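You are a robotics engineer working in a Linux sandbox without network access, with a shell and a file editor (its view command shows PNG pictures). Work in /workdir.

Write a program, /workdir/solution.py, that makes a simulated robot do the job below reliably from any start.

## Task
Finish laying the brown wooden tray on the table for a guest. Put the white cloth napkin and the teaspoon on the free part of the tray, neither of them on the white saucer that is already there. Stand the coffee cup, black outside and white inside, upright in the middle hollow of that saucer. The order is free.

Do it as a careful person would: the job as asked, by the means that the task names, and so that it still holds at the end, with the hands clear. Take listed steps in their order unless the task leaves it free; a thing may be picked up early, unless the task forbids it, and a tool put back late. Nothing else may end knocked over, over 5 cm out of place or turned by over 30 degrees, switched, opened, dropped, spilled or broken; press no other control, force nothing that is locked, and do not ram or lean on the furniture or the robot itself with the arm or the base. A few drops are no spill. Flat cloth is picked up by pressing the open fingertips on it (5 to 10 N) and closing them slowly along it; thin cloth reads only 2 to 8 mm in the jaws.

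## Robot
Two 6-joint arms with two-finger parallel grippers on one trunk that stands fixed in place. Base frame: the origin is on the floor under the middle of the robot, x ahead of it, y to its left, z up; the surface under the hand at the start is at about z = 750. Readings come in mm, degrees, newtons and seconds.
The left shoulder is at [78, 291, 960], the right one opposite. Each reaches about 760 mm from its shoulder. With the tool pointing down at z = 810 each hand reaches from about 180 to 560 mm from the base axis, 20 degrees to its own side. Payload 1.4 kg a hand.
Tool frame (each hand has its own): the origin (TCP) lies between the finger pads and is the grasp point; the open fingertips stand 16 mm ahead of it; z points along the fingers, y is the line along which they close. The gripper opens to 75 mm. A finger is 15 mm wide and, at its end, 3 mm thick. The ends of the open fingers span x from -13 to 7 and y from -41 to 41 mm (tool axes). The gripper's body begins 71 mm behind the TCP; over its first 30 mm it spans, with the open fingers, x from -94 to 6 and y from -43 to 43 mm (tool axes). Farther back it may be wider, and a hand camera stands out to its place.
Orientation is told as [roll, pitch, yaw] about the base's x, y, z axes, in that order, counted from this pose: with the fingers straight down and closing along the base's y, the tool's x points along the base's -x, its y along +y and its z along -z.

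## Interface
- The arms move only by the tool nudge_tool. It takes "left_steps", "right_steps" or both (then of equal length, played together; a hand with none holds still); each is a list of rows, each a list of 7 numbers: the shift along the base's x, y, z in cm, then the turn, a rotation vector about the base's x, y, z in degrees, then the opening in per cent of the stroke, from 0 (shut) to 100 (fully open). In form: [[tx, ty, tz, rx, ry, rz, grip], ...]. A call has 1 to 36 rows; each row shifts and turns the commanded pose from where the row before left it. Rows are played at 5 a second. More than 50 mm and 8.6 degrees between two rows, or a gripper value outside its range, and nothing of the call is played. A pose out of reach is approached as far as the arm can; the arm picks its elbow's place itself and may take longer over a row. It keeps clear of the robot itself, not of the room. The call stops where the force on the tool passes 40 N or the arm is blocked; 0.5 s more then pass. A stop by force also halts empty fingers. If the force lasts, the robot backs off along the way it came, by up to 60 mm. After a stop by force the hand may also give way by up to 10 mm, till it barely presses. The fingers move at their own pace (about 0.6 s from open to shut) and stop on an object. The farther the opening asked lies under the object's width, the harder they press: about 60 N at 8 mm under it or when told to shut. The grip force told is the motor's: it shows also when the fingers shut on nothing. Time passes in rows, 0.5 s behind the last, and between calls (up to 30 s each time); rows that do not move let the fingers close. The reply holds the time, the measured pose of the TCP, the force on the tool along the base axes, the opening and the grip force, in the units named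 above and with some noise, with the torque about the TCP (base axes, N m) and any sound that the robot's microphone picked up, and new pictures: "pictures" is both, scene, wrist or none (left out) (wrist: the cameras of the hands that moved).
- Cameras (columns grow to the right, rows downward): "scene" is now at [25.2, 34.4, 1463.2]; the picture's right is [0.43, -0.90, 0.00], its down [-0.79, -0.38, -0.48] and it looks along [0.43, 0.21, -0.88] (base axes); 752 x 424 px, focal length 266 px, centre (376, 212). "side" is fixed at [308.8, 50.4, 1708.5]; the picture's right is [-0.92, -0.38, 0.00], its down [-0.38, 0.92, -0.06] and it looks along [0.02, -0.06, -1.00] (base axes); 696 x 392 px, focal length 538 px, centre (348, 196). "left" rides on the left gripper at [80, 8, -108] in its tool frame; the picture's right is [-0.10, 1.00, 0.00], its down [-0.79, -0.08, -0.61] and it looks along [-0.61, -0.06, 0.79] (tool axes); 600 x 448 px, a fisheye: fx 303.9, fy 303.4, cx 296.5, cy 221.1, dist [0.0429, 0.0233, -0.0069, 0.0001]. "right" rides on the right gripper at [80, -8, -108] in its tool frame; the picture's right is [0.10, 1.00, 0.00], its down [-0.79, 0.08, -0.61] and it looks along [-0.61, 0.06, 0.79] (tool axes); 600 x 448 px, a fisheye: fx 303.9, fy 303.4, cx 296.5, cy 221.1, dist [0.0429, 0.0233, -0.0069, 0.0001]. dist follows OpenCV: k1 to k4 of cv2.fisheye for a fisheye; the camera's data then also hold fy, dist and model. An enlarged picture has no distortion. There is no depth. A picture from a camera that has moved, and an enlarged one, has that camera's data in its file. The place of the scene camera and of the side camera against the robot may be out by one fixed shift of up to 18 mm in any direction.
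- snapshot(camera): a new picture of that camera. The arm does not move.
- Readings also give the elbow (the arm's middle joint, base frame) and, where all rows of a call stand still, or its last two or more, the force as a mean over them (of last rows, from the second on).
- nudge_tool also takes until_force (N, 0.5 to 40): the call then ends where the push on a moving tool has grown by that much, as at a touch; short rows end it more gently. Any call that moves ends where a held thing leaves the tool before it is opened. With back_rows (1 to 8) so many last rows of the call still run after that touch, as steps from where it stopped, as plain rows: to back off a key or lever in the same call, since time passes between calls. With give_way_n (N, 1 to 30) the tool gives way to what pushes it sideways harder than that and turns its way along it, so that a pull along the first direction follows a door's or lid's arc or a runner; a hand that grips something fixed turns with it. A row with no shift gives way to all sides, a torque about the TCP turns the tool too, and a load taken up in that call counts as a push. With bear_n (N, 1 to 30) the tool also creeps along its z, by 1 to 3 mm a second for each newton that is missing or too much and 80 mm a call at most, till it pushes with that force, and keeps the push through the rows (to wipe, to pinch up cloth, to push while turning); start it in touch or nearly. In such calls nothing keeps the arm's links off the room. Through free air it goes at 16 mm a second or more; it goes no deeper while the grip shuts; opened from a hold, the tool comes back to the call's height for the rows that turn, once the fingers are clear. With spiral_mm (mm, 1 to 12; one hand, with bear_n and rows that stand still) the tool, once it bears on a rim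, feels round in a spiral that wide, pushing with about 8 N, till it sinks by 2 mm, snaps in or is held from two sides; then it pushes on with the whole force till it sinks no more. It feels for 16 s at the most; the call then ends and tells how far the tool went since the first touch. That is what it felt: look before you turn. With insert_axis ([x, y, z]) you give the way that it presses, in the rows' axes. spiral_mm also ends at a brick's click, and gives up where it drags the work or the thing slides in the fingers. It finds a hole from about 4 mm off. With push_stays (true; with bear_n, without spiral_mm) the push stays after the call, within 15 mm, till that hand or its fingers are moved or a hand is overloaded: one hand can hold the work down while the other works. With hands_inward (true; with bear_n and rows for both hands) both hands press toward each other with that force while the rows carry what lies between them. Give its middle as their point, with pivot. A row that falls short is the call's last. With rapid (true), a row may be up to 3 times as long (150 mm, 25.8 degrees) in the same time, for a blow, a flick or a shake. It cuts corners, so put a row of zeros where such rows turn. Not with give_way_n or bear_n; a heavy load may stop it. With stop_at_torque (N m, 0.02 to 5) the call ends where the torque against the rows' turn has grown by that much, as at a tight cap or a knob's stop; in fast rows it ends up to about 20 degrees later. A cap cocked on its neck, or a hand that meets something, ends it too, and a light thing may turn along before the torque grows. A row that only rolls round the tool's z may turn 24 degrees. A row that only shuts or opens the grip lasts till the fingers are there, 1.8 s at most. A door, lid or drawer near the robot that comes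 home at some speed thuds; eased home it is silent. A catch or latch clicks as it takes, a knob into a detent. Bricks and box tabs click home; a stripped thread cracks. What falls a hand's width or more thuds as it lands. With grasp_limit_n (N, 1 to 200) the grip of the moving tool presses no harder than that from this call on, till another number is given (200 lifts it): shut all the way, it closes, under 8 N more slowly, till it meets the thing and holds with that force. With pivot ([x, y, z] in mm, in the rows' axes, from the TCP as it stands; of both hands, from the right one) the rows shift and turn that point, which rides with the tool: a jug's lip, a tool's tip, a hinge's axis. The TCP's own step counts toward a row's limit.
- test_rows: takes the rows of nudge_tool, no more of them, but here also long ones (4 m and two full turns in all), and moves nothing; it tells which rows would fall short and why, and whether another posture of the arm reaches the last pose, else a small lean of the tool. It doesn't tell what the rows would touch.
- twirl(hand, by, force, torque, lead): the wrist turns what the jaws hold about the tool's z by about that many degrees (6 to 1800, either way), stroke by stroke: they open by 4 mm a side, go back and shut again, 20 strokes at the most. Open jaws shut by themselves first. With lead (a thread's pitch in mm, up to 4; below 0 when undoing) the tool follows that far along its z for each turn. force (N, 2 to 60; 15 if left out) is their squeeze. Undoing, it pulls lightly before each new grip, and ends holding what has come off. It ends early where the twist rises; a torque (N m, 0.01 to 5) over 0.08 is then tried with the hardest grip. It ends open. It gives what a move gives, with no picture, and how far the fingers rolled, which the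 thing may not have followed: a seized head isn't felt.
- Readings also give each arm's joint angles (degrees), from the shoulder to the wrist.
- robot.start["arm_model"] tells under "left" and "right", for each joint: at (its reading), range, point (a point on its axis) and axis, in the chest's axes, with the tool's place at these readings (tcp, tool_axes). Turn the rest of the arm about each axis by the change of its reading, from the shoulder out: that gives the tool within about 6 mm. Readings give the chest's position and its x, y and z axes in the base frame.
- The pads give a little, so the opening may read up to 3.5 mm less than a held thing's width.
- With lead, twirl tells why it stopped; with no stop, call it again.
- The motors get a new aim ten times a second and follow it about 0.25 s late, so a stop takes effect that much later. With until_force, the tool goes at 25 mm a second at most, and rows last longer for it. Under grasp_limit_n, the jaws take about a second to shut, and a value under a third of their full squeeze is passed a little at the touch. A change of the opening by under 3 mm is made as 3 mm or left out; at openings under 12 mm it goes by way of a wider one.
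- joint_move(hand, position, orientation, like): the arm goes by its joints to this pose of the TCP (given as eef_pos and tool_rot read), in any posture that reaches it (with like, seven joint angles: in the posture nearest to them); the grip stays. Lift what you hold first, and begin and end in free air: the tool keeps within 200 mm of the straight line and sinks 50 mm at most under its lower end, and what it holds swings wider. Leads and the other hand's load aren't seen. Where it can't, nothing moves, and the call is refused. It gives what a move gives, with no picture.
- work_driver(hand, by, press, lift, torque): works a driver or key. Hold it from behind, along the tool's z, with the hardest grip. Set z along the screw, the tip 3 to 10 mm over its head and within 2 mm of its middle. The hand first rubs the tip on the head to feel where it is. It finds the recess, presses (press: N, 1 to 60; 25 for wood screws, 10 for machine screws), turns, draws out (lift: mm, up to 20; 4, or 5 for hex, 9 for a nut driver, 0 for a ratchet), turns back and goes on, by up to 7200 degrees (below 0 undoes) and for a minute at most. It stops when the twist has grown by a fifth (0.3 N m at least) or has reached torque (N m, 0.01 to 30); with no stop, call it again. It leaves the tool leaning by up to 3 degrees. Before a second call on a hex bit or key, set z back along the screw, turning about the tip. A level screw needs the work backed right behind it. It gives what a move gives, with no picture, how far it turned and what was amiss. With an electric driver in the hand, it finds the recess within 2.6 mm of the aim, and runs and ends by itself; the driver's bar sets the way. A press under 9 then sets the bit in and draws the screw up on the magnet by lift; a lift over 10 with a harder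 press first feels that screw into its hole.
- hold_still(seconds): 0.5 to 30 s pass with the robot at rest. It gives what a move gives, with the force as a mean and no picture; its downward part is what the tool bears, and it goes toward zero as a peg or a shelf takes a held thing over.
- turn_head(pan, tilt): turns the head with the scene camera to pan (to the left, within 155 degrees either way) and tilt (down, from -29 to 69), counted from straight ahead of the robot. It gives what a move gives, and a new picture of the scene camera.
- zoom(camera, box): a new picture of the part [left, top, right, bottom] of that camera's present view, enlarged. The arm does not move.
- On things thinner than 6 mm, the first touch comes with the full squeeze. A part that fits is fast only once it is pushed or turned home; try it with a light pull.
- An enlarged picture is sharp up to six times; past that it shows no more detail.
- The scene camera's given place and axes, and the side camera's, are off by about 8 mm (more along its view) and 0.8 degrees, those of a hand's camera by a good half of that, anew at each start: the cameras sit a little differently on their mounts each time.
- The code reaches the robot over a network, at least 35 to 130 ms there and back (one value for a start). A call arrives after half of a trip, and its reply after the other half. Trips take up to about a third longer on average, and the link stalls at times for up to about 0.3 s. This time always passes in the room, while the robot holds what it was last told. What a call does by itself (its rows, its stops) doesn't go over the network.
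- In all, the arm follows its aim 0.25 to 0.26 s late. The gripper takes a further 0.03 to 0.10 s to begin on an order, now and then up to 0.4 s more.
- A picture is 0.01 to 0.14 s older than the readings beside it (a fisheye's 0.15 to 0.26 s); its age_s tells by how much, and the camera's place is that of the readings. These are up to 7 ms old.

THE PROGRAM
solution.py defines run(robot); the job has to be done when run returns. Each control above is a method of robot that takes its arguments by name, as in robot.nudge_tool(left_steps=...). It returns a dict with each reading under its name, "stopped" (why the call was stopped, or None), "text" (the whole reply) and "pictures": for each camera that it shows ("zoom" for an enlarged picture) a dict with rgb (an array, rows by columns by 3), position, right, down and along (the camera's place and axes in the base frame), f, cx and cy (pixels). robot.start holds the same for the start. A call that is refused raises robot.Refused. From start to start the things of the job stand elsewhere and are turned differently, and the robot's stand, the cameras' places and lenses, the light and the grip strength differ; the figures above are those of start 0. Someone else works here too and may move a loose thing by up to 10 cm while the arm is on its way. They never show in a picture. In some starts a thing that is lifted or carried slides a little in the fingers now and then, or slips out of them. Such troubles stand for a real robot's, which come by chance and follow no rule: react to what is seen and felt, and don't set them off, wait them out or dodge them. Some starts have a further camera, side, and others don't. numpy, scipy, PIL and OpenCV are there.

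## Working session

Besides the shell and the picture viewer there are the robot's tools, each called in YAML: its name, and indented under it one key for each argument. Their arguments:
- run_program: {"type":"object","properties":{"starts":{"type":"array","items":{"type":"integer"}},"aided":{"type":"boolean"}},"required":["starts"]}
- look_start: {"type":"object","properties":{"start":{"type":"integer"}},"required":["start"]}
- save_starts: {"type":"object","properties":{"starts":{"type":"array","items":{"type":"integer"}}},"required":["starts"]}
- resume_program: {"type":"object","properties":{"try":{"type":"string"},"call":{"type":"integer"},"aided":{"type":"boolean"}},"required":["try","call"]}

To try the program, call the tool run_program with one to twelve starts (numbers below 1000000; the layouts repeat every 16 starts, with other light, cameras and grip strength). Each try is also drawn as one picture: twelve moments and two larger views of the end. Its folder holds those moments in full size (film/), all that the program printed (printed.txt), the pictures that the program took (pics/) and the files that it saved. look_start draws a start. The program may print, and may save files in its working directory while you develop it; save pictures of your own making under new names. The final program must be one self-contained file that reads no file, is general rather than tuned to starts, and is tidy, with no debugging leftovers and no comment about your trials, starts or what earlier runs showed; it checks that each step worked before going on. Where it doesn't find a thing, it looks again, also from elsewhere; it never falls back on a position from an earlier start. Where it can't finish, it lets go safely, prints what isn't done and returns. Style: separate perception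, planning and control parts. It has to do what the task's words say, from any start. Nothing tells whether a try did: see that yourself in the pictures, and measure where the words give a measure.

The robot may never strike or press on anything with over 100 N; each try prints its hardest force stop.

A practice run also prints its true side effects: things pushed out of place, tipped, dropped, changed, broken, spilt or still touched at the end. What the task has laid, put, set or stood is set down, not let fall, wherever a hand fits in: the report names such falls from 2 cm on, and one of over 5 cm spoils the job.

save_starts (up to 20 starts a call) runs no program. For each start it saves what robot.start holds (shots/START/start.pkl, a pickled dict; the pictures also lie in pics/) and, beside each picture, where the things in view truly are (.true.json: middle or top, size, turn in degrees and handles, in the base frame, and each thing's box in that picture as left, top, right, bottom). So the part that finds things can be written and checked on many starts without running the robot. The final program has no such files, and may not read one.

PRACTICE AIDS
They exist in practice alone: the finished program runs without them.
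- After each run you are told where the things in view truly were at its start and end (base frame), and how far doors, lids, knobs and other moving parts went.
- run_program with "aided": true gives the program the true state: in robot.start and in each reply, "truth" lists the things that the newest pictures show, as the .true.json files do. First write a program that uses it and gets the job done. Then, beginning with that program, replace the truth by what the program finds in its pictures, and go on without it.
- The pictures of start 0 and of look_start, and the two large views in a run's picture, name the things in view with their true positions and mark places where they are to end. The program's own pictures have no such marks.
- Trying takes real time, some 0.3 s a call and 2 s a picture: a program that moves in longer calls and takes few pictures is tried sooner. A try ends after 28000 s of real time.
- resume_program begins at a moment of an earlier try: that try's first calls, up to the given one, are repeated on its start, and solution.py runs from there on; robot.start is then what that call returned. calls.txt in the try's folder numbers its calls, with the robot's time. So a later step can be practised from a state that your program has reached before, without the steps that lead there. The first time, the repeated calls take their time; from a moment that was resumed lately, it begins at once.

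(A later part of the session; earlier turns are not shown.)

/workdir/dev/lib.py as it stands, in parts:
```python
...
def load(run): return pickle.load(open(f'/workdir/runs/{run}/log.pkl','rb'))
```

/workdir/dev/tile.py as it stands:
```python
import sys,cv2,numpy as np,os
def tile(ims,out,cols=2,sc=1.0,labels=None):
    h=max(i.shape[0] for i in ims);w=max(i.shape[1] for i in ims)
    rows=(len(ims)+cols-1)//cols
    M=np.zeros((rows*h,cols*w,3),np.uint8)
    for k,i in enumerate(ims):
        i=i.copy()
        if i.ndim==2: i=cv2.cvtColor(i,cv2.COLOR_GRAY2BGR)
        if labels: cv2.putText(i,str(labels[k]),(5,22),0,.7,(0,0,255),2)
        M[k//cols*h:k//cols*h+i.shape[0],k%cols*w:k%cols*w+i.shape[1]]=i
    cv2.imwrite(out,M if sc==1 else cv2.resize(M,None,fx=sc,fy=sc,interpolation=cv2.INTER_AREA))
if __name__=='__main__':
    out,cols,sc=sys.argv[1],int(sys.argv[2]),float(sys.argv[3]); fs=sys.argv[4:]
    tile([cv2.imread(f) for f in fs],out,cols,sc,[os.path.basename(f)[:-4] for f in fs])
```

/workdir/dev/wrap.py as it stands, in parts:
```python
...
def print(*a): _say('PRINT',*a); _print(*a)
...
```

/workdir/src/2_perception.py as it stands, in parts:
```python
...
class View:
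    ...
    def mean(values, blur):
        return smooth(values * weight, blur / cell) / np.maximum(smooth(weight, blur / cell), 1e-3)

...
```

View /workdir/runs/013_start1/film.png

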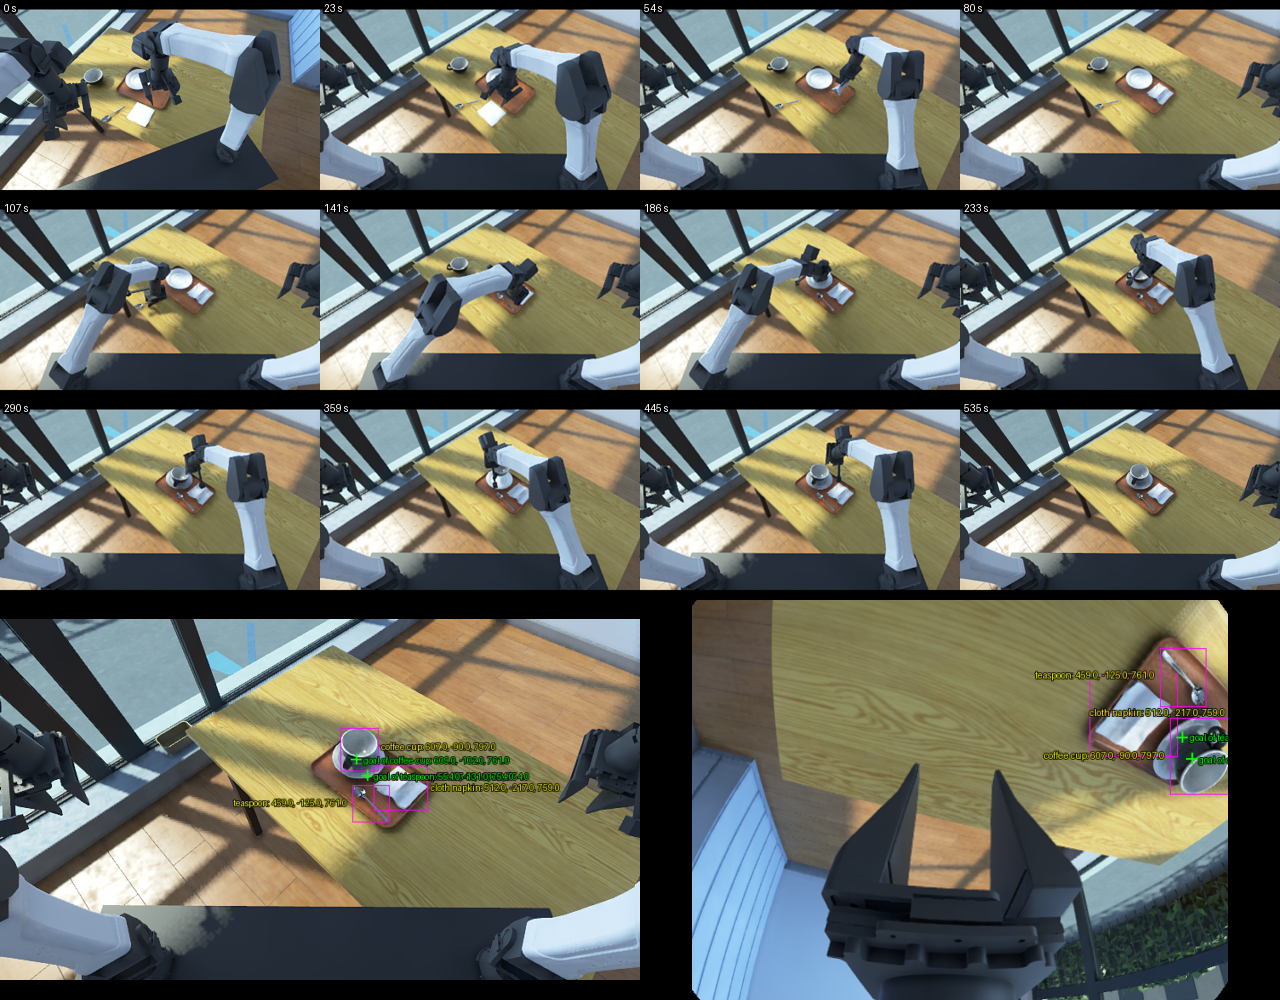

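```bash
cd /workdir && cat dev/show.py dev/lib.py && python3 dev/show.py runs/013_start1 3 0.7 99 102 116 118 127 131 143 144 145
```

```text
import sys,pickle,glob; sys.path.insert(0,'dev')
from tile import *
# show.py RUN cols scale idx... (a-b ranges; negative = from the end)
L=pickle.load(open(sys.argv[1]+'/log.pkl','rb')); idx=[]
for a in sys.argv[4:]:
    if ':' in a: lo,hi=a.split(':'); idx+=range(int(lo),int(hi)+1)
    else: idx.append(int(a))
ims=[];lab=[]
for i in idx:
    for c,p in L[i][2].get('pictures',{}).items(): ims.append(p['rgb'][:,:,::-1]);lab.append(f'{i%len(L)} {c}')
tile(ims,'dev/t.png',int(sys.argv[2]),float(sys.argv[3]),lab)
import sys,pickle,glob,time; sys.path.insert(0,'/workdir/dev')
from tile import tile
exec(''.join(open(f).read() for f in sorted(glob.glob('/workdir/src/[0-9]*.py'))))
np.set_printoptions(precision=1,suppress=True,linewidth=190,sign=' ')
def truth(r): return {t['name']+('T' if 'top' in t and t['name']=='saucer' else ''):t for t in r.get('truth',[])}
def true_things(T):
    o={}
    if 'tray' in T: o['tray']=Thing(TRAY,Pose(T['tray']['top'][:2]+[750],turn(T['tray']['yaw']*UP)))
    if 'saucerT' in T: o['saucer']=Thing(SAUCER,Pose(T['saucerT']['top'][:2]+[754]))
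    if 'coffee cup' in T:
        c=T['coffee cup']; o['cup']=Thing(CUP,Pose(np.array(c['centre'])-14.5*heading(c['yaw'])-34.5*UP,turn(c['yaw']*UP)))
    if 'teaspoon' in T:
        c=T['teaspoon']; o['spoon']=Thing(SPOON,Pose(np.array(c['centre'])-7*UP,turn(c['yaw']*UP)))
    if 'cloth napkin' in T:
        c=T['cloth napkin']; p=Pose(c['centre'][:2]+[750]); k=np.array(c['corners']); k[:,2]=755; o['napkin']=Thing(cloth_shape(spaced(k,80)-p.pos),p)
    return o
def draw(pic,view,things,masks=True):
    im=np.ascontiguousarray(pic['rgb'][:,:,::-1]).copy()
    if masks: im[view.clear==0]=im[view.clear==0]//2+np.array([60,0,60],np.uint8)
    for t in things:
        for p in view.silhouette(t.outline,t.shape.bead)[0]:
            if abs(p).max()<3000: cv2.circle(im,(int(round(p[0])),int(round(p[1]))),1,(0,0,255),-1)
    return im
RUNS=['005_start1','006_start2','006_start4','006_start5','006_start9','006_start14']
def load(run): return pickle.load(open(f'/workdir/runs/{run}/log.pkl','rb'))
```

View /workdir/dev/t.png

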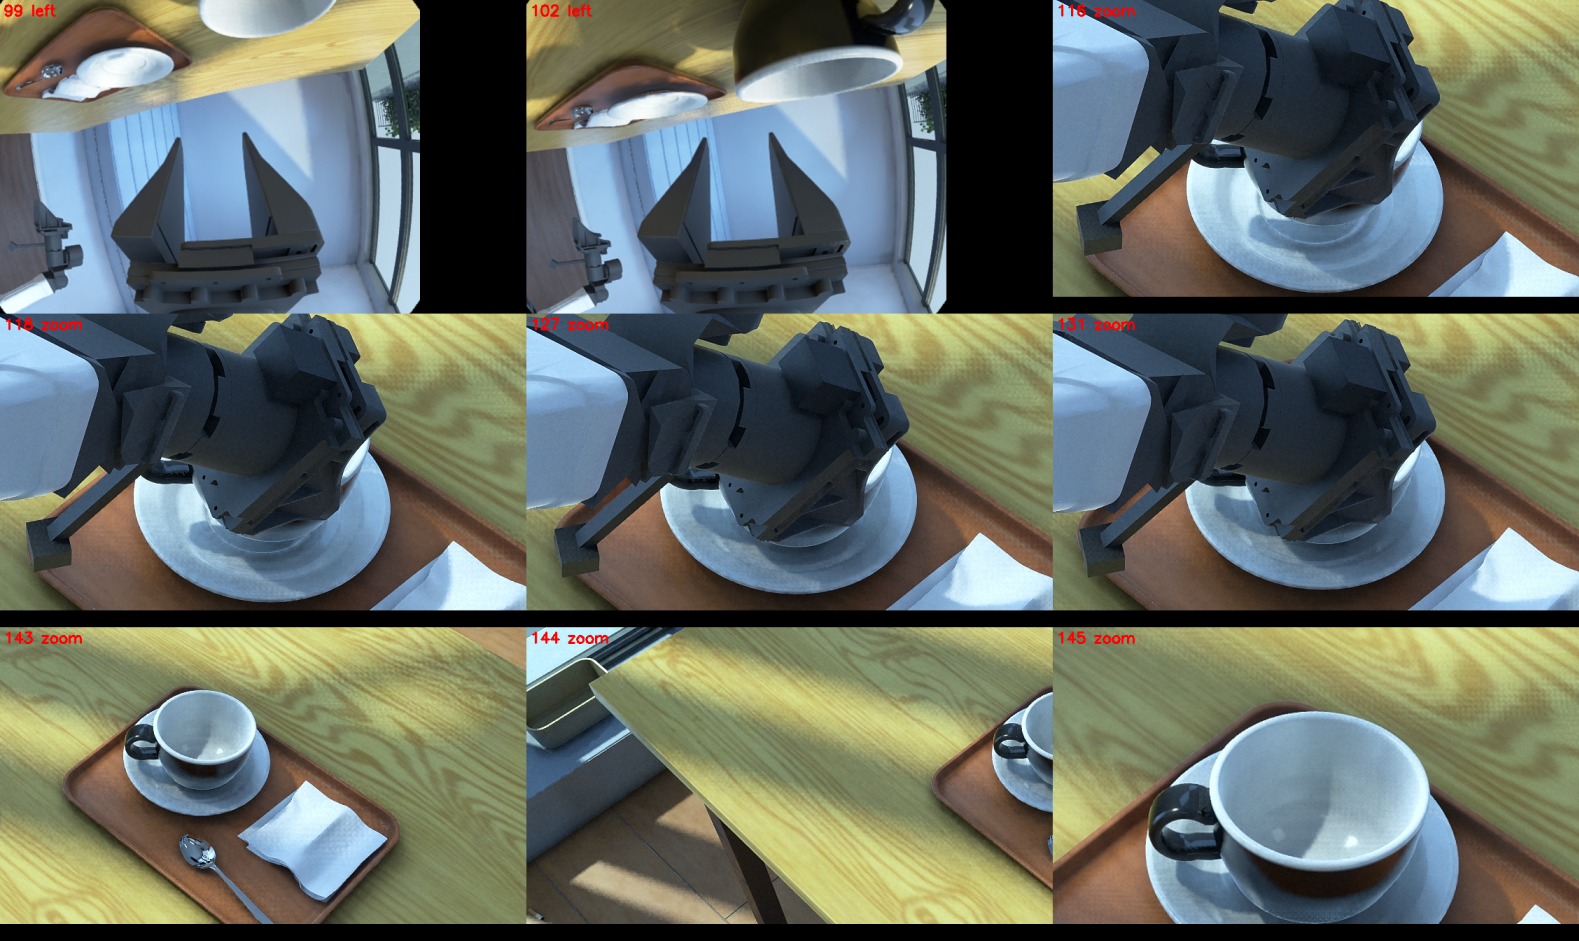

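```bash
cd /workdir && python3 dev/show.py runs/013_start14 4 0.52 40:51 85:100
```

```text
(no output)
```

View /workdir/dev/t.png

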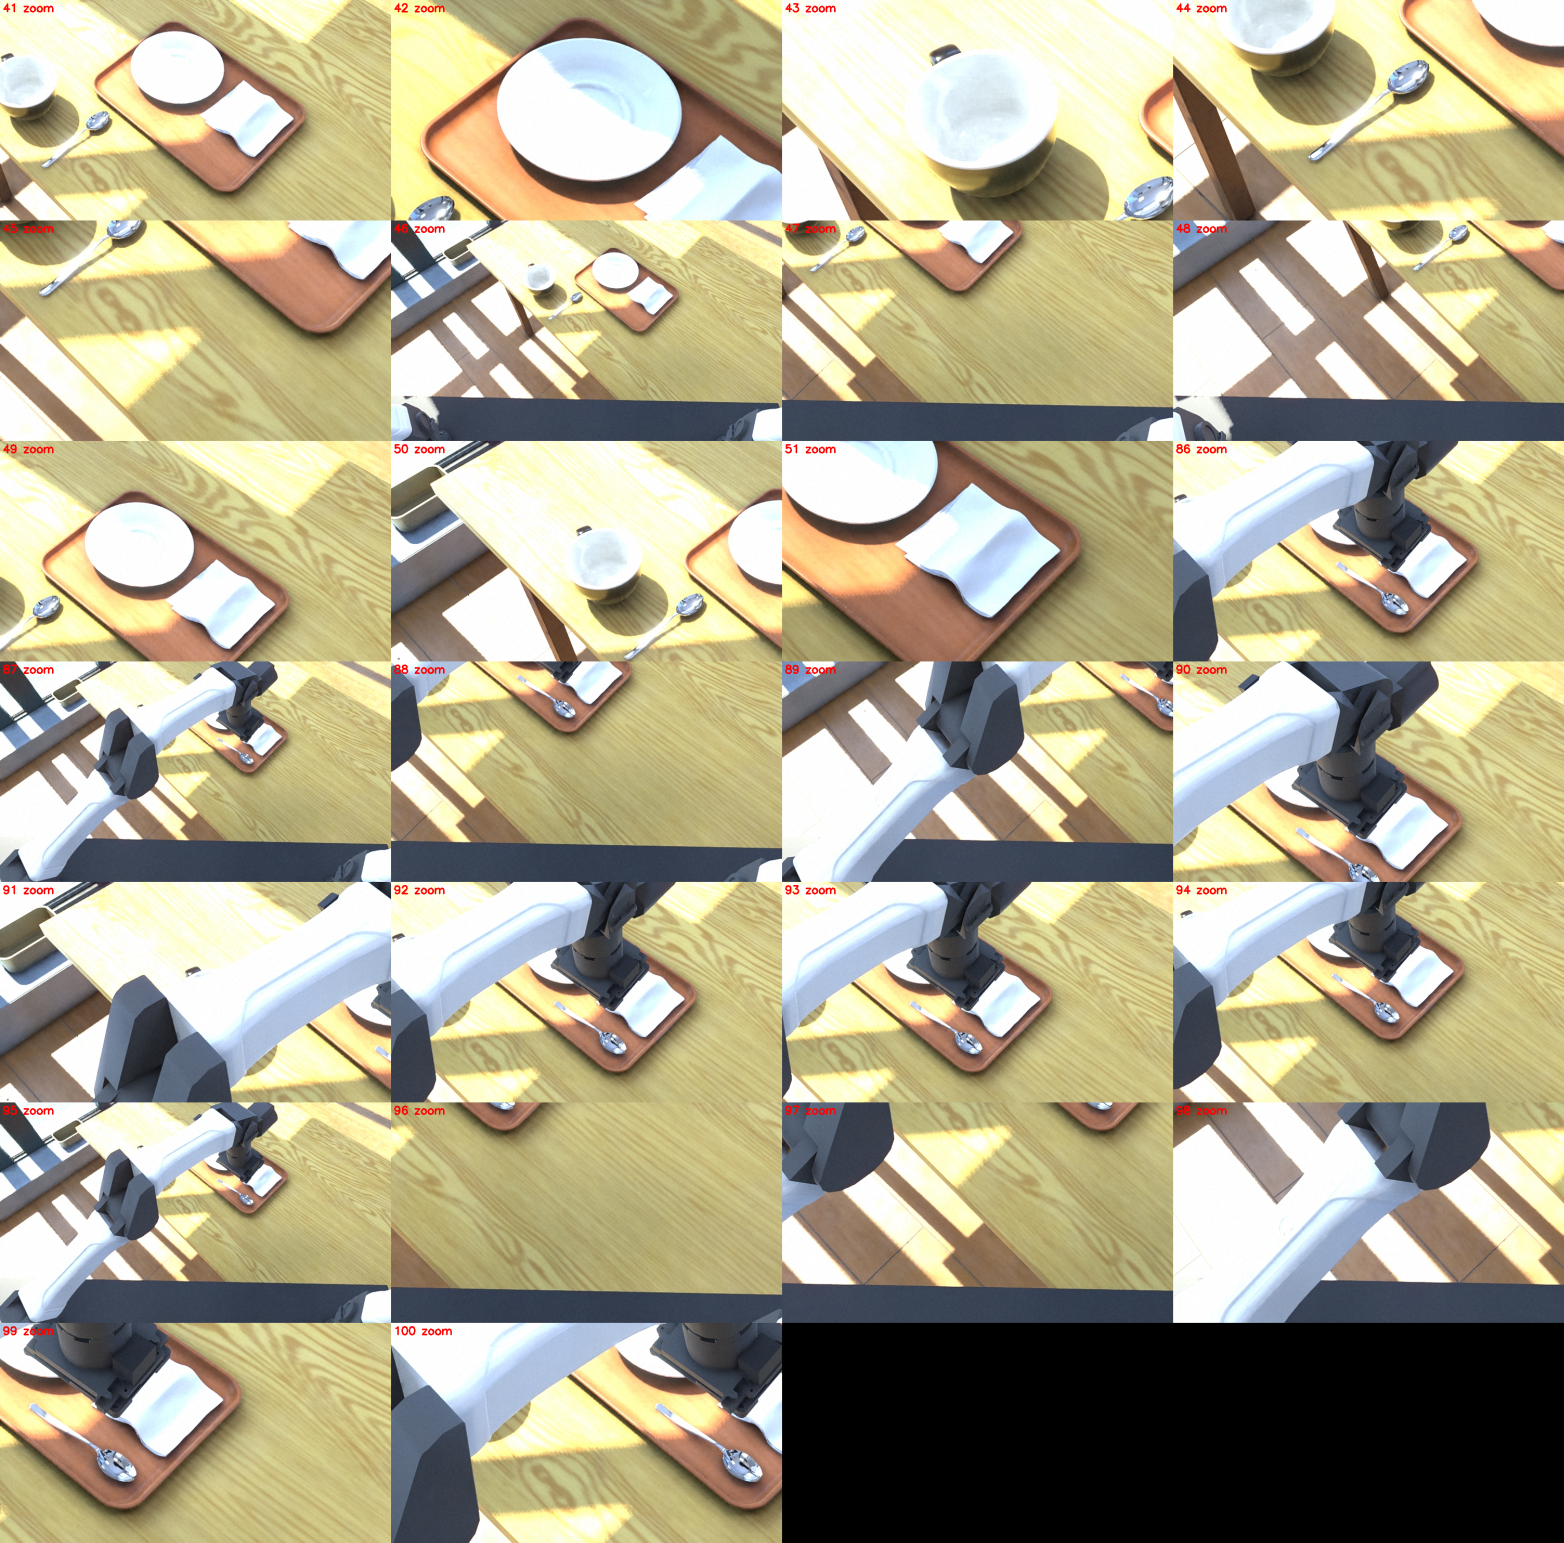

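```bash
cd /workdir && cat > dev/calls.py <<'E'
import sys,pickle,numpy as np
np.set_printoptions(precision=1,suppress=True,linewidth=220)
L=pickle.load(open(sys.argv[1]+'/log.pkl','rb'))
for a in sys.argv[2:]:
  lo,hi=(a.split(':')*2)[:2]
  for i in range(int(lo),int(hi)+1):
    n,k,r=L[i]
    if n!='nudge_tool': print(i,n,k); continue
    h='left' if 'left_steps' in k else 'right'; s=np.array(k[h+'_steps'])
    print(i,h,len(s),'sum',s[:,:3].sum(0)*10,s[:,3:6].sum(0),'g',round(s[-1,6]),{a:b for a,b in k.items() if 'steps' not in a},'->',r[h+'_eef_pos'],r[h+'_tool_rot'],'q',r[h+'_joint angles'],'F',r[h+'_contact_force'],'gap',r[h+'_finger_gap'],r['stopped'],r['time'])
    if 'text' in r and len(sys.argv)==3 and lo==hi: print(r['text'])
E
python3 dev/calls.py runs/013_start14 82:85 101:112 137:140; ls runs/013_start14; sed -n 82,88p runs/013_start14/calls.txt | cut -c1-400
```

```text
82 left 5 sum [0. 0. 0.] [0. 0. 0.] g 29 {} -> [482.0, -99.0, 769.8] [17.5, -0.1, -131.6] q [48.3, 68.8, 0.0, 47.8, 46.0, 91.9, -83.6] F [1.1, -3.3, 3.3] gap 22.4 None 130.7
83 left 8 sum [ 0.  0. 50.] [0. 0. 0.] g 29 {} -> [472.8, -89.1, 792.4] [13.9, 0.2, -131.7] q [48.2, 67.2, 0.0, 44.9, 54.1, 91.8, -83.7] F [1.4, -2.4, -1.6] gap 22.4 None 132.8
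84 left 6 sum [ 0.   0.  94.4] [0. 0. 0.] g 29 {} -> [472.6, -92.5, 891.8] [15.4, 0.0, -131.6] q [48.5, 69.8, 0.0, 17.3, 77.6, 91.8, -83.4] F [-3.5, 2.7, 1.1] gap 22.4 None 134.4
85 left 30 sum [-157.   556.6  120.4] [-16.4   9.3 162.6] g 29 {} -> [474.3, -86.6, 888.0] [14.6, -0.2, -130.8] q [47.9, 69.6, 0.0, 18.3, 77.6, 91.6, -83.1] F [-3.7, 3.3, 0.3] gap 22.4 None 135.1
101 zoom {'camera': 'scene', 'box': [240, 171, 338, 255]}
102 zoom {'camera': 'scene', 'box': [412, 124, 500, 191]}
103 zoom {'camera': 'scene', 'box': [333, 125, 420, 191]}
104 zoom {'camera': 'scene', 'box': [255, 125, 342, 192]}
105 zoom {'camera': 'scene', 'box': [346, 133, 497, 258]}
106 zoom {'camera': 'scene', 'box': [365, 133, 518, 258]}
107 zoom {'camera': 'scene', 'box': [346, 145, 502, 278]}
108 left 29 sum [-39.  322.1  94.6] [-14.3  13.3 131.9] g 29 {} -> [476.1, -85.0, 892.4] [15.0, -0.9, -129.4] q [47.6, 70.6, 0.0, 15.4, 79.1, 91.3, -81.9] F [1.0, -1.6, -1.0] gap 22.4 None 139.8
109 left 2 sum [0. 0. 0.] [0. 0. 0.] g 29 {'pictures': 'wrist'} -> [476.1, -84.5, 893.5] [15.0, -0.8, -129.3] q [47.5, 70.4, 0.0, 15.4, 79.2, 91.4, -81.8] F [0.2, 0.3, 0.7] gap 22.4 None 140.7
110 left 18 sum [-190.3  181.6   88.9] [-10.2  17.8  95.3] g 29 {} -> [475.8, -80.1, 893.2] [14.6, -1.0, -127.4] q [47.3, 70.3, 0.0, 15.6, 79.6, 91.5, -80.2] F [0.1, -0.8, 0.2] gap 22.4 None 141.5
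111 left 2 sum [0. 0. 0.] [0. 0. 0.] g 29 {'pictures': 'wrist'} -> [475.8, -80.0, 893.1] [14.6, -1.0, -127.4] q [47.3, 70.3, 0.0, 15.6, 79.6, 91.5, -80.2] F [0.6, -0.7, 1.0] gap 22.4 None 142.5
112 left 29 sum [-160.2  544.1  119.1] [-15.2   8.4 158.5] g 29 {} -> [474.8, -73.1, 885.0] [12.9, -0.7, -126.2] q [46.9, 69.9, 0.0, 18.1, 79.2, 91.7, -79.4] F [2.0, -2.2, -1.4] gap 22.4 None 143.3
137 right 2 sum [0. 0. 0.] [0. 0. 0.] g 96 {'pictures': 'wrist'} -> [430.9, -177.7, 935.1] [2.8, -4.2, -41.1] q [13.8, 27.8, 0.0, 79.6, 67.9, 91.8, 54.6] F [-3.0, -4.2, -1.2] gap 71.9 None 163.6
138 right 19 sum [ -73.2  205.8 -136.2] [ 0.9  5.5 -4.8] g 96 {} -> [431.0, -177.6, 935.2] [2.8, -4.3, -41.1] q [13.8, 27.8, 0.0, 79.5, 67.9, 91.9, 54.7] F [-2.6, -4.0, -1.1] gap 71.9 None 167.2
139 right 19 sum [ -73.3  205.7 -136.3] [ 1.   5.5 -4.8] g 96 {} -> [431.0, -177.6, 935.2] [2.8, -4.3, -41.1] q [13.8, 27.8, 0.0, 79.5, 67.9, 91.9, 54.7] F [-3.6, -4.0, -1.7] gap 71.9 None 168.0
140 right 17 sum [-117.9 -281.5   77.2] [-5.7 -2.7 11.3] g 96 {} -> [313.1, -448.1, 1005.9] [-0.5, -7.4, -28.5] q [-29.9, 7.7, 0.0, 89.7, 75.2, 90.4, -1.4] F [3.8, -1.4, 1.3] gap 71.9 None 171.9
calls.txt
film
film.png
log.pkl
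notes.txt
pics
printed.txt
solution.py
82 130.7 s nudge_tool
83 132.8 s nudge_tool
84 134.4 s nudge_tool
85 135.1 s nudge_tool
86 135.2 s zoom
87 135.4 s zoom
88 135.4 s zoom
```

```bash
cd /workdir && grep -A100 "PLAN cup" runs/013_start4/notes.txt | cut -c1-200; grep -A100 "PLAN cup" runs/013_start9/notes.txt | cut -c1-200
```

```text
[100] PLAN cup left open 42 tilt 43/43 route 29 z 852
[102]   locate left True [  3.4 -11.3  -0.6] [ 0.4 -0.   4.8]
[108]   reach [-1.2  0.5 -3. ] [-0.  -0.2 -0. ] lead [ 3.7  1.2 12.5 -0.  -1.2 -0.1]
[109]   hand sees [0.8 1.7 0. ] 0.0 sc 0.94
[113]   reach [-0.5  0.2  1.7] [0.1 0.1 0.1] lead [ 1.   1.  -2.8 -0.3  0.2  0.3]
[113]  approached, shift (array([1.7, 1.3, 0. ]), array([0., 0., 0.]))
[118]   descend False [ 0.2 -0.3 -1.1] [-0.1 -0.1 -0.1] lead [-0.5 -0.4 -7.5 -0.5  0.5  0.1] F [-1.2 -0.5  1.7]
[119]  took gap 8.2
[122]   reach [ 1.5  1.3 -0.5] [-0.4  0.2  0.1] lead [16.7 -0.  36.8 -0.6 -5.5 -0.1]
[124]   reach [ 0.7  2.2 -0.3] [-0.5  0.2  0. ] lead [15.1 -9.  20.8 -2.8 -3.2  0.3]
[124]  carried gap 7.8
[125]   track rel [-0.4 13.2 29.6] tilt 6.1 sc 0.75/0.99 guess [ 1.   2.4 30.2] TRUE rel [-1.1 10.1] tilt 7 z [780.0, 866.0]
[133]   reach [0.5 0.7 2.2] [-0.2  0.4 -0.2] lead [15.3 -6.9 35.1 -3.2 -4.2  0.2]
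[134]   track rel [-1.   0.5 28.1] tilt 0.9 sc 0.91/0.99 guess [ 2.9 -9.8 29. ] TRUE rel [ 2.9 -0.9] tilt 1 z [783.0, 855.0]
[135]   track rel [-1.   0.5 28.1] tilt 0.9 sc 0.90/0.99 guess [ 2.9 -9.8 29. ] TRUE rel [ 2.9 -0.9] tilt 1 z [783.0, 855.0]
[140]   reach [ 0.5 -0.1  1. ] [-0.1 -0.  -0. ] lead [14.  -5.3 19.7 -2.5 -2.8  0.4]
[141]   track rel [ 0.8 -1.  13.3] tilt 0.4 sc 0.85/0.99 guess [  4.6 -10.7  14. ] TRUE rel [ 3.9 -1.9] tilt 1 z [769.0, 840.0]
[144]   descend True [ 3.5 -1.9  3.9] [0.6 1.1 0. ] lead [ 6.5 -0.7 12.6 -1.8 -1.1  0.3] F [ 0.3  0.3 -1. ]
[145]   track rel [ 5.4 -2.4 -0.2] tilt 1.2 sc 0.86/0.99 guess [  7.7 -11.8   0.5] TRUE rel [ 5.1 -2.4] tilt 1 z [761.0, 832.0]
[149]   reach [ 0.9 -0.4 -0.7] [0.2 0.  0. ] lead [16.6 -7.  36.5 -3.2 -4.7  0.1]
[150]   track rel [ 0.9 -0.7 13.3] tilt 1.1 sc 0.86/0.99 guess [  8.8 -12.1  14.3] TRUE rel [ 6.1 -2.4] tilt 0 z [769.0, 838.0]
[153]   descend True [ 0.6 -0.3  5.1] [0.4 0.6 0.1] lead [13.5 -5.8 28.1 -2.9 -3.4  0.1] F [-0.7 -0.5 -3.4]
[154]   track rel [ 5.6 -2.1 -0.1] tilt 1.0 sc 0.84/0.99 guess [  8.4 -11.8   0.5] TRUE rel [ 4.2 -2.2] tilt 1 z [760.0, 833.0]
[157]   reach [ 1.3 -1.1  1.1] [ 0.1  0.1 -0. ] lead [16.4 -5.4 40.1 -3.5 -4.7  0. ]
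[158]   track rel [ 0.1 -1.3 17. ] tilt 0.5 sc 0.89/0.99 guess [ 10.1 -13.2  17.7] TRUE rel [ 6.2 -2.2] tilt 1 z [771.0, 843.0]
[166]   reach [-0.3  0.9 -0.7] [-0.1  0.  -0.1] lead [16.4 -8.2 36.4 -3.8 -4.2  0.3]
[167]   track rel [0.9 1.6 9.3] tilt 0.4 sc 0.80/0.99 guess [ 10.2 -11.    9.9] TRUE rel [ 6.2 -0.2] tilt 1 z [763.0, 835.0]
[171]   descend True [0.8 0.5 5.6] [ 0.1  0.4 -0.2] lead [13.4 -6.4 20.1 -2.9 -3.   0.1] F [-3.8  1.8 -1.2]
[172]   track rel [ 7.6 -1.5 -0.1] tilt 1.1 sc 0.84/0.99 guess [ 10.  -12.3   0.5] TRUE rel [ 6.1 -1.4] tilt 2 z [760.0, 833.0]
[174]   reach [ 0.4 -0.2 -1. ] [-0.1 -0.4  0.1] lead [13.9 -6.5 30.  -3.2 -3.8  0.3]
[177]   descend True [ 1.3 -0.1 -0.6] [ 0.3  0.6 -0.1] lead [10.3 -7.  24.1 -2.3 -3.1  0.1] F [-1.6  1.  -2.6]
[180]  let go; goal [611.2 -41.4 761. ]
[194] SURVEY tray [554.2 -71.7 750. ] yaw 45 tilt 0.0 sc 0.66 | saucer [611.2 -41.4 754. ] yaw 0 tilt 0.0 sc 0.74 | cup [613.6 -41.2 760.9] yaw 92 tilt 0.8 sc 0.84 | spoon [458.8 -61.  754. ] yaw -132
[194] PRINT The tray is laid.
[194] cpu 26
[101] PLAN cup left open 42 tilt 43/43 route 23 z 852
[103]   locate left True [-13.9 -20.8  -9.4] [-3.3 -1.4  0.4]
[105]   reach [1.3 1.2 0.3] [-0.1  0.4 -0.1] lead [-4.3  1.7 -7.5 -0.   1.4 -0.3]
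[106]   hand sees [ -8.3 -16.9   0. ] 0.0 sc 0.47
[106] PRINT The cup: it has been moved. Looking again.
[113] SURVEY tray [546.7 -71.9 750. ] yaw 46 tilt 0.0 sc 0.80 | saucer [603.5 -41.4 754. ] yaw 0 tilt 0.0 sc 0.99 | cup [637.  268.2 749.9] yaw 88 tilt 0.6 sc 0.97 | spoon [454.2 -65.  754. ] yaw 44 t
[113] PLAN cup left open 42 tilt 43/43 route 23 z 852
[115]   locate left True [-11.7 -12.4  -0.6] [-3.2  0.9  2. ]
[116]   reach [1.7 1.6 1. ] [ 0.2 -0.1 -0. ] lead [-2.9  1.3 -9.   0.4  0.6  0.2]
[117]   hand sees [1.1 1.1 0. ] 0.0 sc 0.79
[123]   reach [-0.6 -0.  -1.8] [ 0.1 -0.2  0.1] lead [ 3.5 -0.  11.9 -0.1 -1.5 -0.2]
[123]  approached, shift (array([1. , 0.5, 0. ]), array([-0.,  0., -0.]))
[129]   descend False [-2.2  1.4 -2.7] [-0.  -0.5 -0. ] lead [-0.7  0.9 -4.7  0.1  0.4  0.1] F [-4.4  1.2  1.6]
[130]  took gap 8.6
[132]   reach [-1.2 -0.2 -2.6] [-0.1 -1.1  0.5] lead [15.2  1.8 32.4 -0.3 -5.6  0.7]
[134]   reach [ 0.1 -0.6  3.3] [ 0.4 -0.2  0.3] lead [ 9.5 -7.7 15.6 -1.8 -2.8 -0.4]
[134]  carried gap 8.3
[135]   track rel [-1.9 12.6 33.7] tilt 2.0 sc 0.85/0.99 guess [-0.1 -1.  34.7] TRUE rel [ 4.8 10.1] tilt 1 z [787.0, 859.0]
[141]   reach [ 0.2 -0.9 -0.8] [ 0.2 -0.2 -0.2] lead [13.2 -9.3 40.4 -3.2 -5.  -0.3]
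[142]   track rel [-1.1  0.3 25.6] tilt 1.1 sc 0.90/0.99 guess [  2.4 -14.7  26.7] TRUE rel [ 5.8 -2.9] tilt 1 z [778.0, 848.0]
[143]   track rel [-1.   0.2 25.7] tilt 1.1 sc 0.90/0.99 guess [  2.4 -14.7  26.7] TRUE rel [ 5.8 -2.9] tilt 1 z [778.0, 848.0]
[151]   reach [0.8 0.2 1.4] [-0.   0.3  0. ] lead [ 7.6 -5.6 15.5 -2.6 -2.3 -0.1]
[152]   track rel [ 0.6 -2.8 13.8] tilt 0.3 sc 0.86/0.99 guess [  4.3 -15.3  14.6] TRUE rel [ 6.8 -3.9] tilt 2 z [766.0, 839.0]
[157]   reach [-0.6  0.3  0.1] [-0.3 -0.4  0.2] lead [11.  -4.7 28.4 -2.6 -3.8  0. ]
[158]   track rel [-3.6  0.6 11.8] tilt 0.7 sc 0.77/0.99 guess [  2.6 -11.8  12.6] TRUE rel [ 3.8 -0.9] tilt 1 z [763.0, 834.0]
[159]   reach [-0.7  0.3 -0.3] [-0.2 -0.   0.1] lead [11.7 -5.  28.6 -2.8 -3.8  0.1]
[161]   descend True [ 0.6 -0.1  8.8] [ 0.2  0.6 -0. ] lead [11.2 -5.2 20.7 -2.4 -3.   0.1] F [-10.7   4.2  -2.6]
[162]   track rel [11.8 -2.6  0.2] tilt 2.0 sc 0.81/0.99 guess [  6.7 -12.1   0.5] TRUE rel [ 8.8 -1.9] tilt 2 z [760.0, 836.0]
[165]   reach [ 1.2  0.3 -2.2] [-0.1 -0.1 -0.2] lead [13.5 -7.5 38.4 -3.3 -4.5 -0.3]
[166]   track rel [ 1.2  0.5 16.8] tilt 0.4 sc 0.84/0.99 guess [  8.  -11.7  17.6] TRUE rel [ 9.8 -1.9] tilt 2 z [766.0, 841.0]
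[172]   reach [-0.5 -0.7 -0.4] [-0.1 -0.4  0. ] lead [10.5 -5.8 17.4 -2.4 -3.  -0.1]
[173]   track rel [2.8 0.  9.6] tilt 0.1 sc 0.82/0.99 guess [  5.8 -12.9  10.3] TRUE rel [ 7.8 -1.9] tilt 2 z [762.0, 835.0]
[181]   reach [ 1.4 -0.3  2.5] [0.  0.2 0.1] lead [ 8.  -6.4 19.  -2.3 -3.  -0.2]
[182]   track rel [ 1.6  1.2 12.5] tilt 0.3 sc 0.84/0.99 guess [  4.6 -13.2  13.2] TRUE rel [ 6.8 -0.9] tilt 2 z [764.0, 837.0]
[185]   descend True [ 2.  -1.   8.4] [0.2 0.5 0. ] lead [ 6.  -6.6  6.9 -2.1 -1.9 -0.2] F [-5.7  2.   2.1]
[186]   track rel [10.8 -2.4  0.2] tilt 1.7 sc 0.85/0.99 guess [  4.3 -14.9   0.5] TRUE rel [ 7.8 -1.9] tilt 2 z [761.0, 835.0]
[189]   reach [-0.4 -0.1 -0.6] [-0.4 -0.6 -0.2] lead [ 9.5 -7.2 27.  -2.7 -3.3 -0.3]
[190]   track rel [-0.1  0.6 17.5] tilt 0.4 sc 0.85/0.99 guess [  3.5 -14.7  18.2] TRUE rel [ 6.8 -0.9] tilt 1 z [769.0, 841.0]
[192]   reach [-0.2  0.4  1.1] [-0.1 -0.  -0. ] lead [ 9.1 -7.6 19.7 -2.9 -3.2 -0.4]
[193]   track rel [ 0.5 -0.1 11.1] tilt 0.1 sc 0.82/0.99 guess [  3.4 -14.8  11.9] TRUE rel [ 6.8 -1.9] tilt 2 z [763.0, 836.0]
[195]   descend True [ 1.8 -1.5  8. ] [0.5 1.  0. ] lead [ 6.9 -5.8 12.3 -2.2 -1.9 -0.3] F [-5.4  3.6 -1.9]
[196]   track rel [ 9.2 -3.1  0.1] tilt 2.1 sc 0.85/0.99 guess [  3.4 -15.5   0.5] TRUE rel [ 6.8 -1.9] tilt 3 z [760.0, 835.0]
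[199]   reach [ 0.7  0.3 -1.9] [-0.2 -0.3 -0. ] lead [10.9 -8.5 32.7 -3.  -3.8 -0.1]
[202]   descend True [ 1.  -0.5 -0. ] [ 0.2  0.2 -0. ] lead [ 7.2 -7.8 25.1 -2.4 -3.3 -0.4] F [ 3.4  0.  -2.8]
[205]  let go; goal [603.5 -41.4 761. ]
[218] SURVEY tray [546.7 -71.9 750. ] yaw 46 tilt 0.0 sc 0.65 | saucer [607.3 -43.1 754. ] yaw 0 tilt 0.0 sc 0.75 | cup [605.4 -43.  760.9] yaw 16 tilt 0.9 sc 0.77 | spoon [454.2 -65.  754. ] yaw 44 t
[218] PRINT The tray is laid.
[218] cpu 32
```

```bash
cd /workdir && python3 dev/calls.py runs/013_start1 279:283 | cut -c1-260; python3 dev/show.py runs/013_start1 4 0.52 250 256 264 278 283:298
```

```text
279 right 5 sum [ -6.8  -1.5 -12.1] [-0.4  2.1  0.2] g 0 {} -> [614.5, -50.5, 826.3] [-10.4, -45.0, 7.9] q [29.8, 59.3, 0.0, 59.4, 21.6, 115.3, 17.0] F [2.9, 3.4, 0.2] gap 7.3 None 389.8
280 right 9 sum [0. 0. 0.] [0. 0. 0.] g 56 {} -> [613.2, -51.5, 825.2] [-10.6, -44.6, 7.9] q [29.8, 59.3, 0.0, 59.5, 22.0, 115.4, 17.1] F [2.1, 0.8, 1.1] gap 42.2 None 392.1
281 right 8 sum [ 0.  0. 50.] [0. 0. 0.] g 56 {} -> [610.7, -53.1, 859.0] [-11.4, -43.2, 8.5] q [29.8, 57.7, 0.0, 53.8, 30.7, 115.4, 17.1] F [9.1, 5.5, -1.9] gap 42.2 None 394.3
282 right 3 sum [ 0.   0.  32.4] [0. 0. 0.] g 56 {} -> [610.8, -52.9, 888.3] [-11.5, -43.0, 8.6] q [29.8, 57.3, 0.0, 47.9, 37.3, 115.4, 17.1] F [0.4, 0.5, -2.4] gap 42.2 None 395.4
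283 right 22 sum [-306.  -393.9  128.6] [ 12.3  27.7 -34. ] g 56 {} -> [308.5, -448.4, 1029.8] [-2.1, -12.3, -27.8] q [-29.6, 3.0, 0.0, 89.3, 75.3, 91.7, -1.8] F [3.6, -0.8, 1.2] gap 42.2 None 400.4
```

View /workdir/dev/t.png

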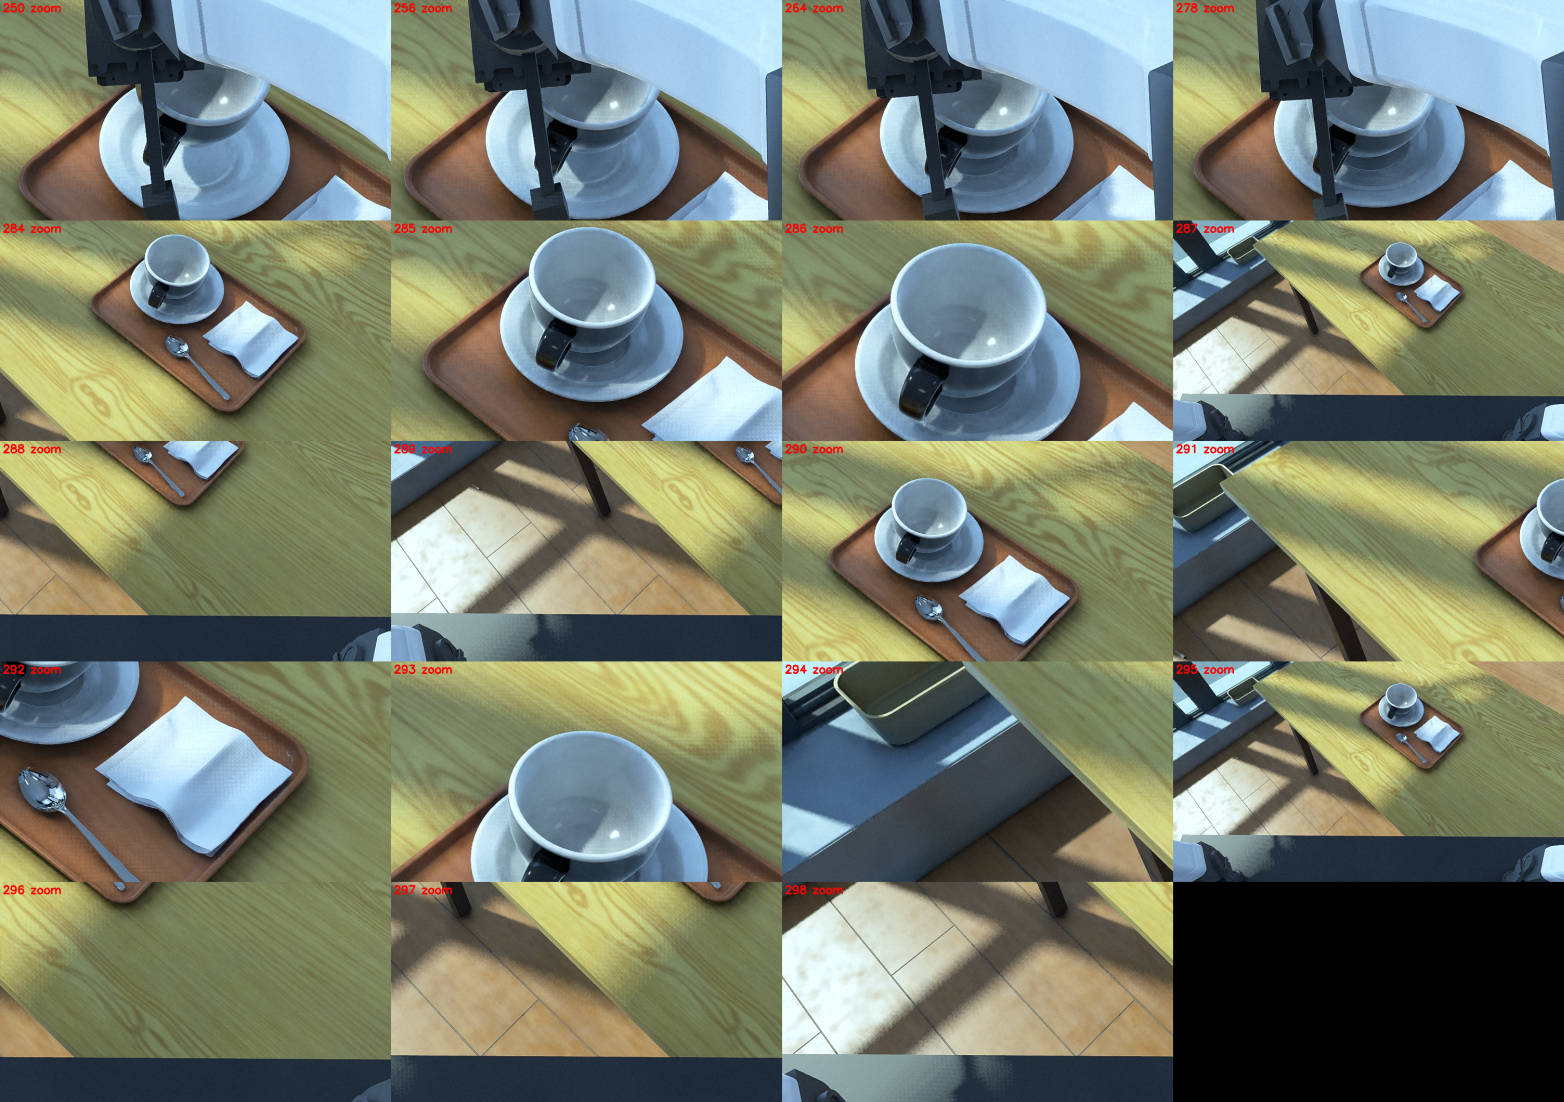

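```bash
cd /workdir
python3 - <<'E'
import pickle,glob,re,collections
c=collections.Counter()
for f in glob.glob('runs/*/log.pkl'):
    try: L=pickle.load(open(f,'rb'))
    except Exception as e: print(f,e); continue
    for e in L:
        r=e[-1]
        if isinstance(r,dict) and 'text' in r:
            for line in r['text'].split('\n'):
                if not re.match(r'^(left_|right_|time|chest|head pan|truth)',line): c[re.sub(r'-?\d+(\.\d+)?','#',line)[:300]]+=1
            keys=tuple(r.keys())
print(keys)
for k,v in c.most_common(30): print(v,k)
E
python3 - <<'E'
import pickle
L=pickle.load(open('/workdir/runs/013_start14/log.pkl','rb'))
print({k:v for k,v in L[85][2].items() if k not in('pictures','truth')})
print(L[0][2]['arm_model']['left'])
E
```

```text
('stopped', 'text', 'time', 'left_eef_pos', 'left_tool_rot', 'left_contact_force', 'left_mean force', 'left_ft_torque', 'left_finger_gap', 'left_grip_force', 'left_joint angles', 'left_elbow', 'right_eef_pos', 'right_tool_rot', 'right_contact_force', 'right_mean force', 'right_ft_torque', 'right_finger_gap', 'right_grip_force', 'right_joint angles', 'right_elbow', "right joints allow a turn about the tool's z of", 'chest position', 'chest axes', 'head pan, tilt', 'truth', 'pictures')
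115 left joints allow a turn about the tool's z of: [#, #]
82 # times; it has an f, cx and cy of its own
33 right joints allow a turn about the tool's z of: [#, #]
11 taken
4 left hand out of reach, approached as far as the arm can: row # (row #: the arm is stretched; short by # mm and # degrees)
2 right hand out of reach, approached as far as the arm can: row # (row #: joint # at its end (# is at the shoulder); short by # mm and # degrees)
{'stopped': None, 'time': 135.1, 'left_eef_pos': [474.3, -86.6, 888.0], 'left_tool_rot': [14.6, -0.2, -130.8], 'left_contact_force': [-3.7, 3.3, 0.3], 'left_ft_torque': [0.01, -0.08, 0.01], 'left_finger_gap': 22.4, 'left_grip_force': 0.2, 'left_joint angles': [47.9, 69.6, 0.0, 18.3, 77.6, 91.6, -83.1], 'left_elbow': [238.9, 102.0, 1051.9], 'left hand out of reach, approached as far as the arm can': "row 1 (row 1: the arm can't take that pose from this posture; short by 15.0 mm and 3.0 degrees)", 'right_eef_pos': [316.1, -459.4, 1015.8], 'right_tool_rot': [-0.4, -9.3, -29.7], 'right_contact_force': [1.9, 0.0, 0.6], 'right_ft_torque': [-0.01, 0.03, -0.04], 'right_finger_gap': 75.0, 'right_grip_force': 0.1, 'right_joint angles': [-31.6, 8.0, 0.0, 87.0, 75.7, 90.1, -1.9], 'right_elbow': [108.0, -330.1, 1220.9], "left joints allow a turn about the tool's z of": [30.0, 0.0], 'chest position': [0.1, 0.0, 959.7], 'chest axes': [[1.0, 0.0, 0.0], [0.0, 1.0, 0.0], [0.0, 0.0, 1.0]], 'head pan, tilt': [0.0, 58.0]}
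{'at': [34.25, 21.68, 0.0, 89.4, 69.6, 89.68, 34.05], 'range': [[-148.0, 173.0], [-88.0, 118.0], [0.0, 0.0], [2.0, 175.0], [-88.0, 88.0], [2.0, 178.0], [-118.0, 118.0]], 'point': [[60.0, 300.0, -40.9], [76.5, 288.7, 0.0], [76.5, 288.7, 0.0], [157.1, 233.8, 245.3], [363.9, 93.0, 213.2], [395.9, 71.3, 138.7], [362.7, 93.6, 103.9]], 'axis': [[0.0, 0.0, -1.0], [0.5628, 0.8266, 0.0], [0.0, 0.0, 0.0], [0.5628, 0.8266, 0.0], [0.5628, 0.8266, 0.0], [0.8265, -0.5628, -0.012], [0.0131, -0.0021, 0.9999]], 'slides': [False, False, False, False, False, False, False], 'tcp': [317.0, 94.1, -26.5], 'tool_axes': [[-0.9999, 0.0035, 0.0131], [0.0035, 1.0, 0.0021], [-0.0131, 0.0021, -0.9999]]}
```

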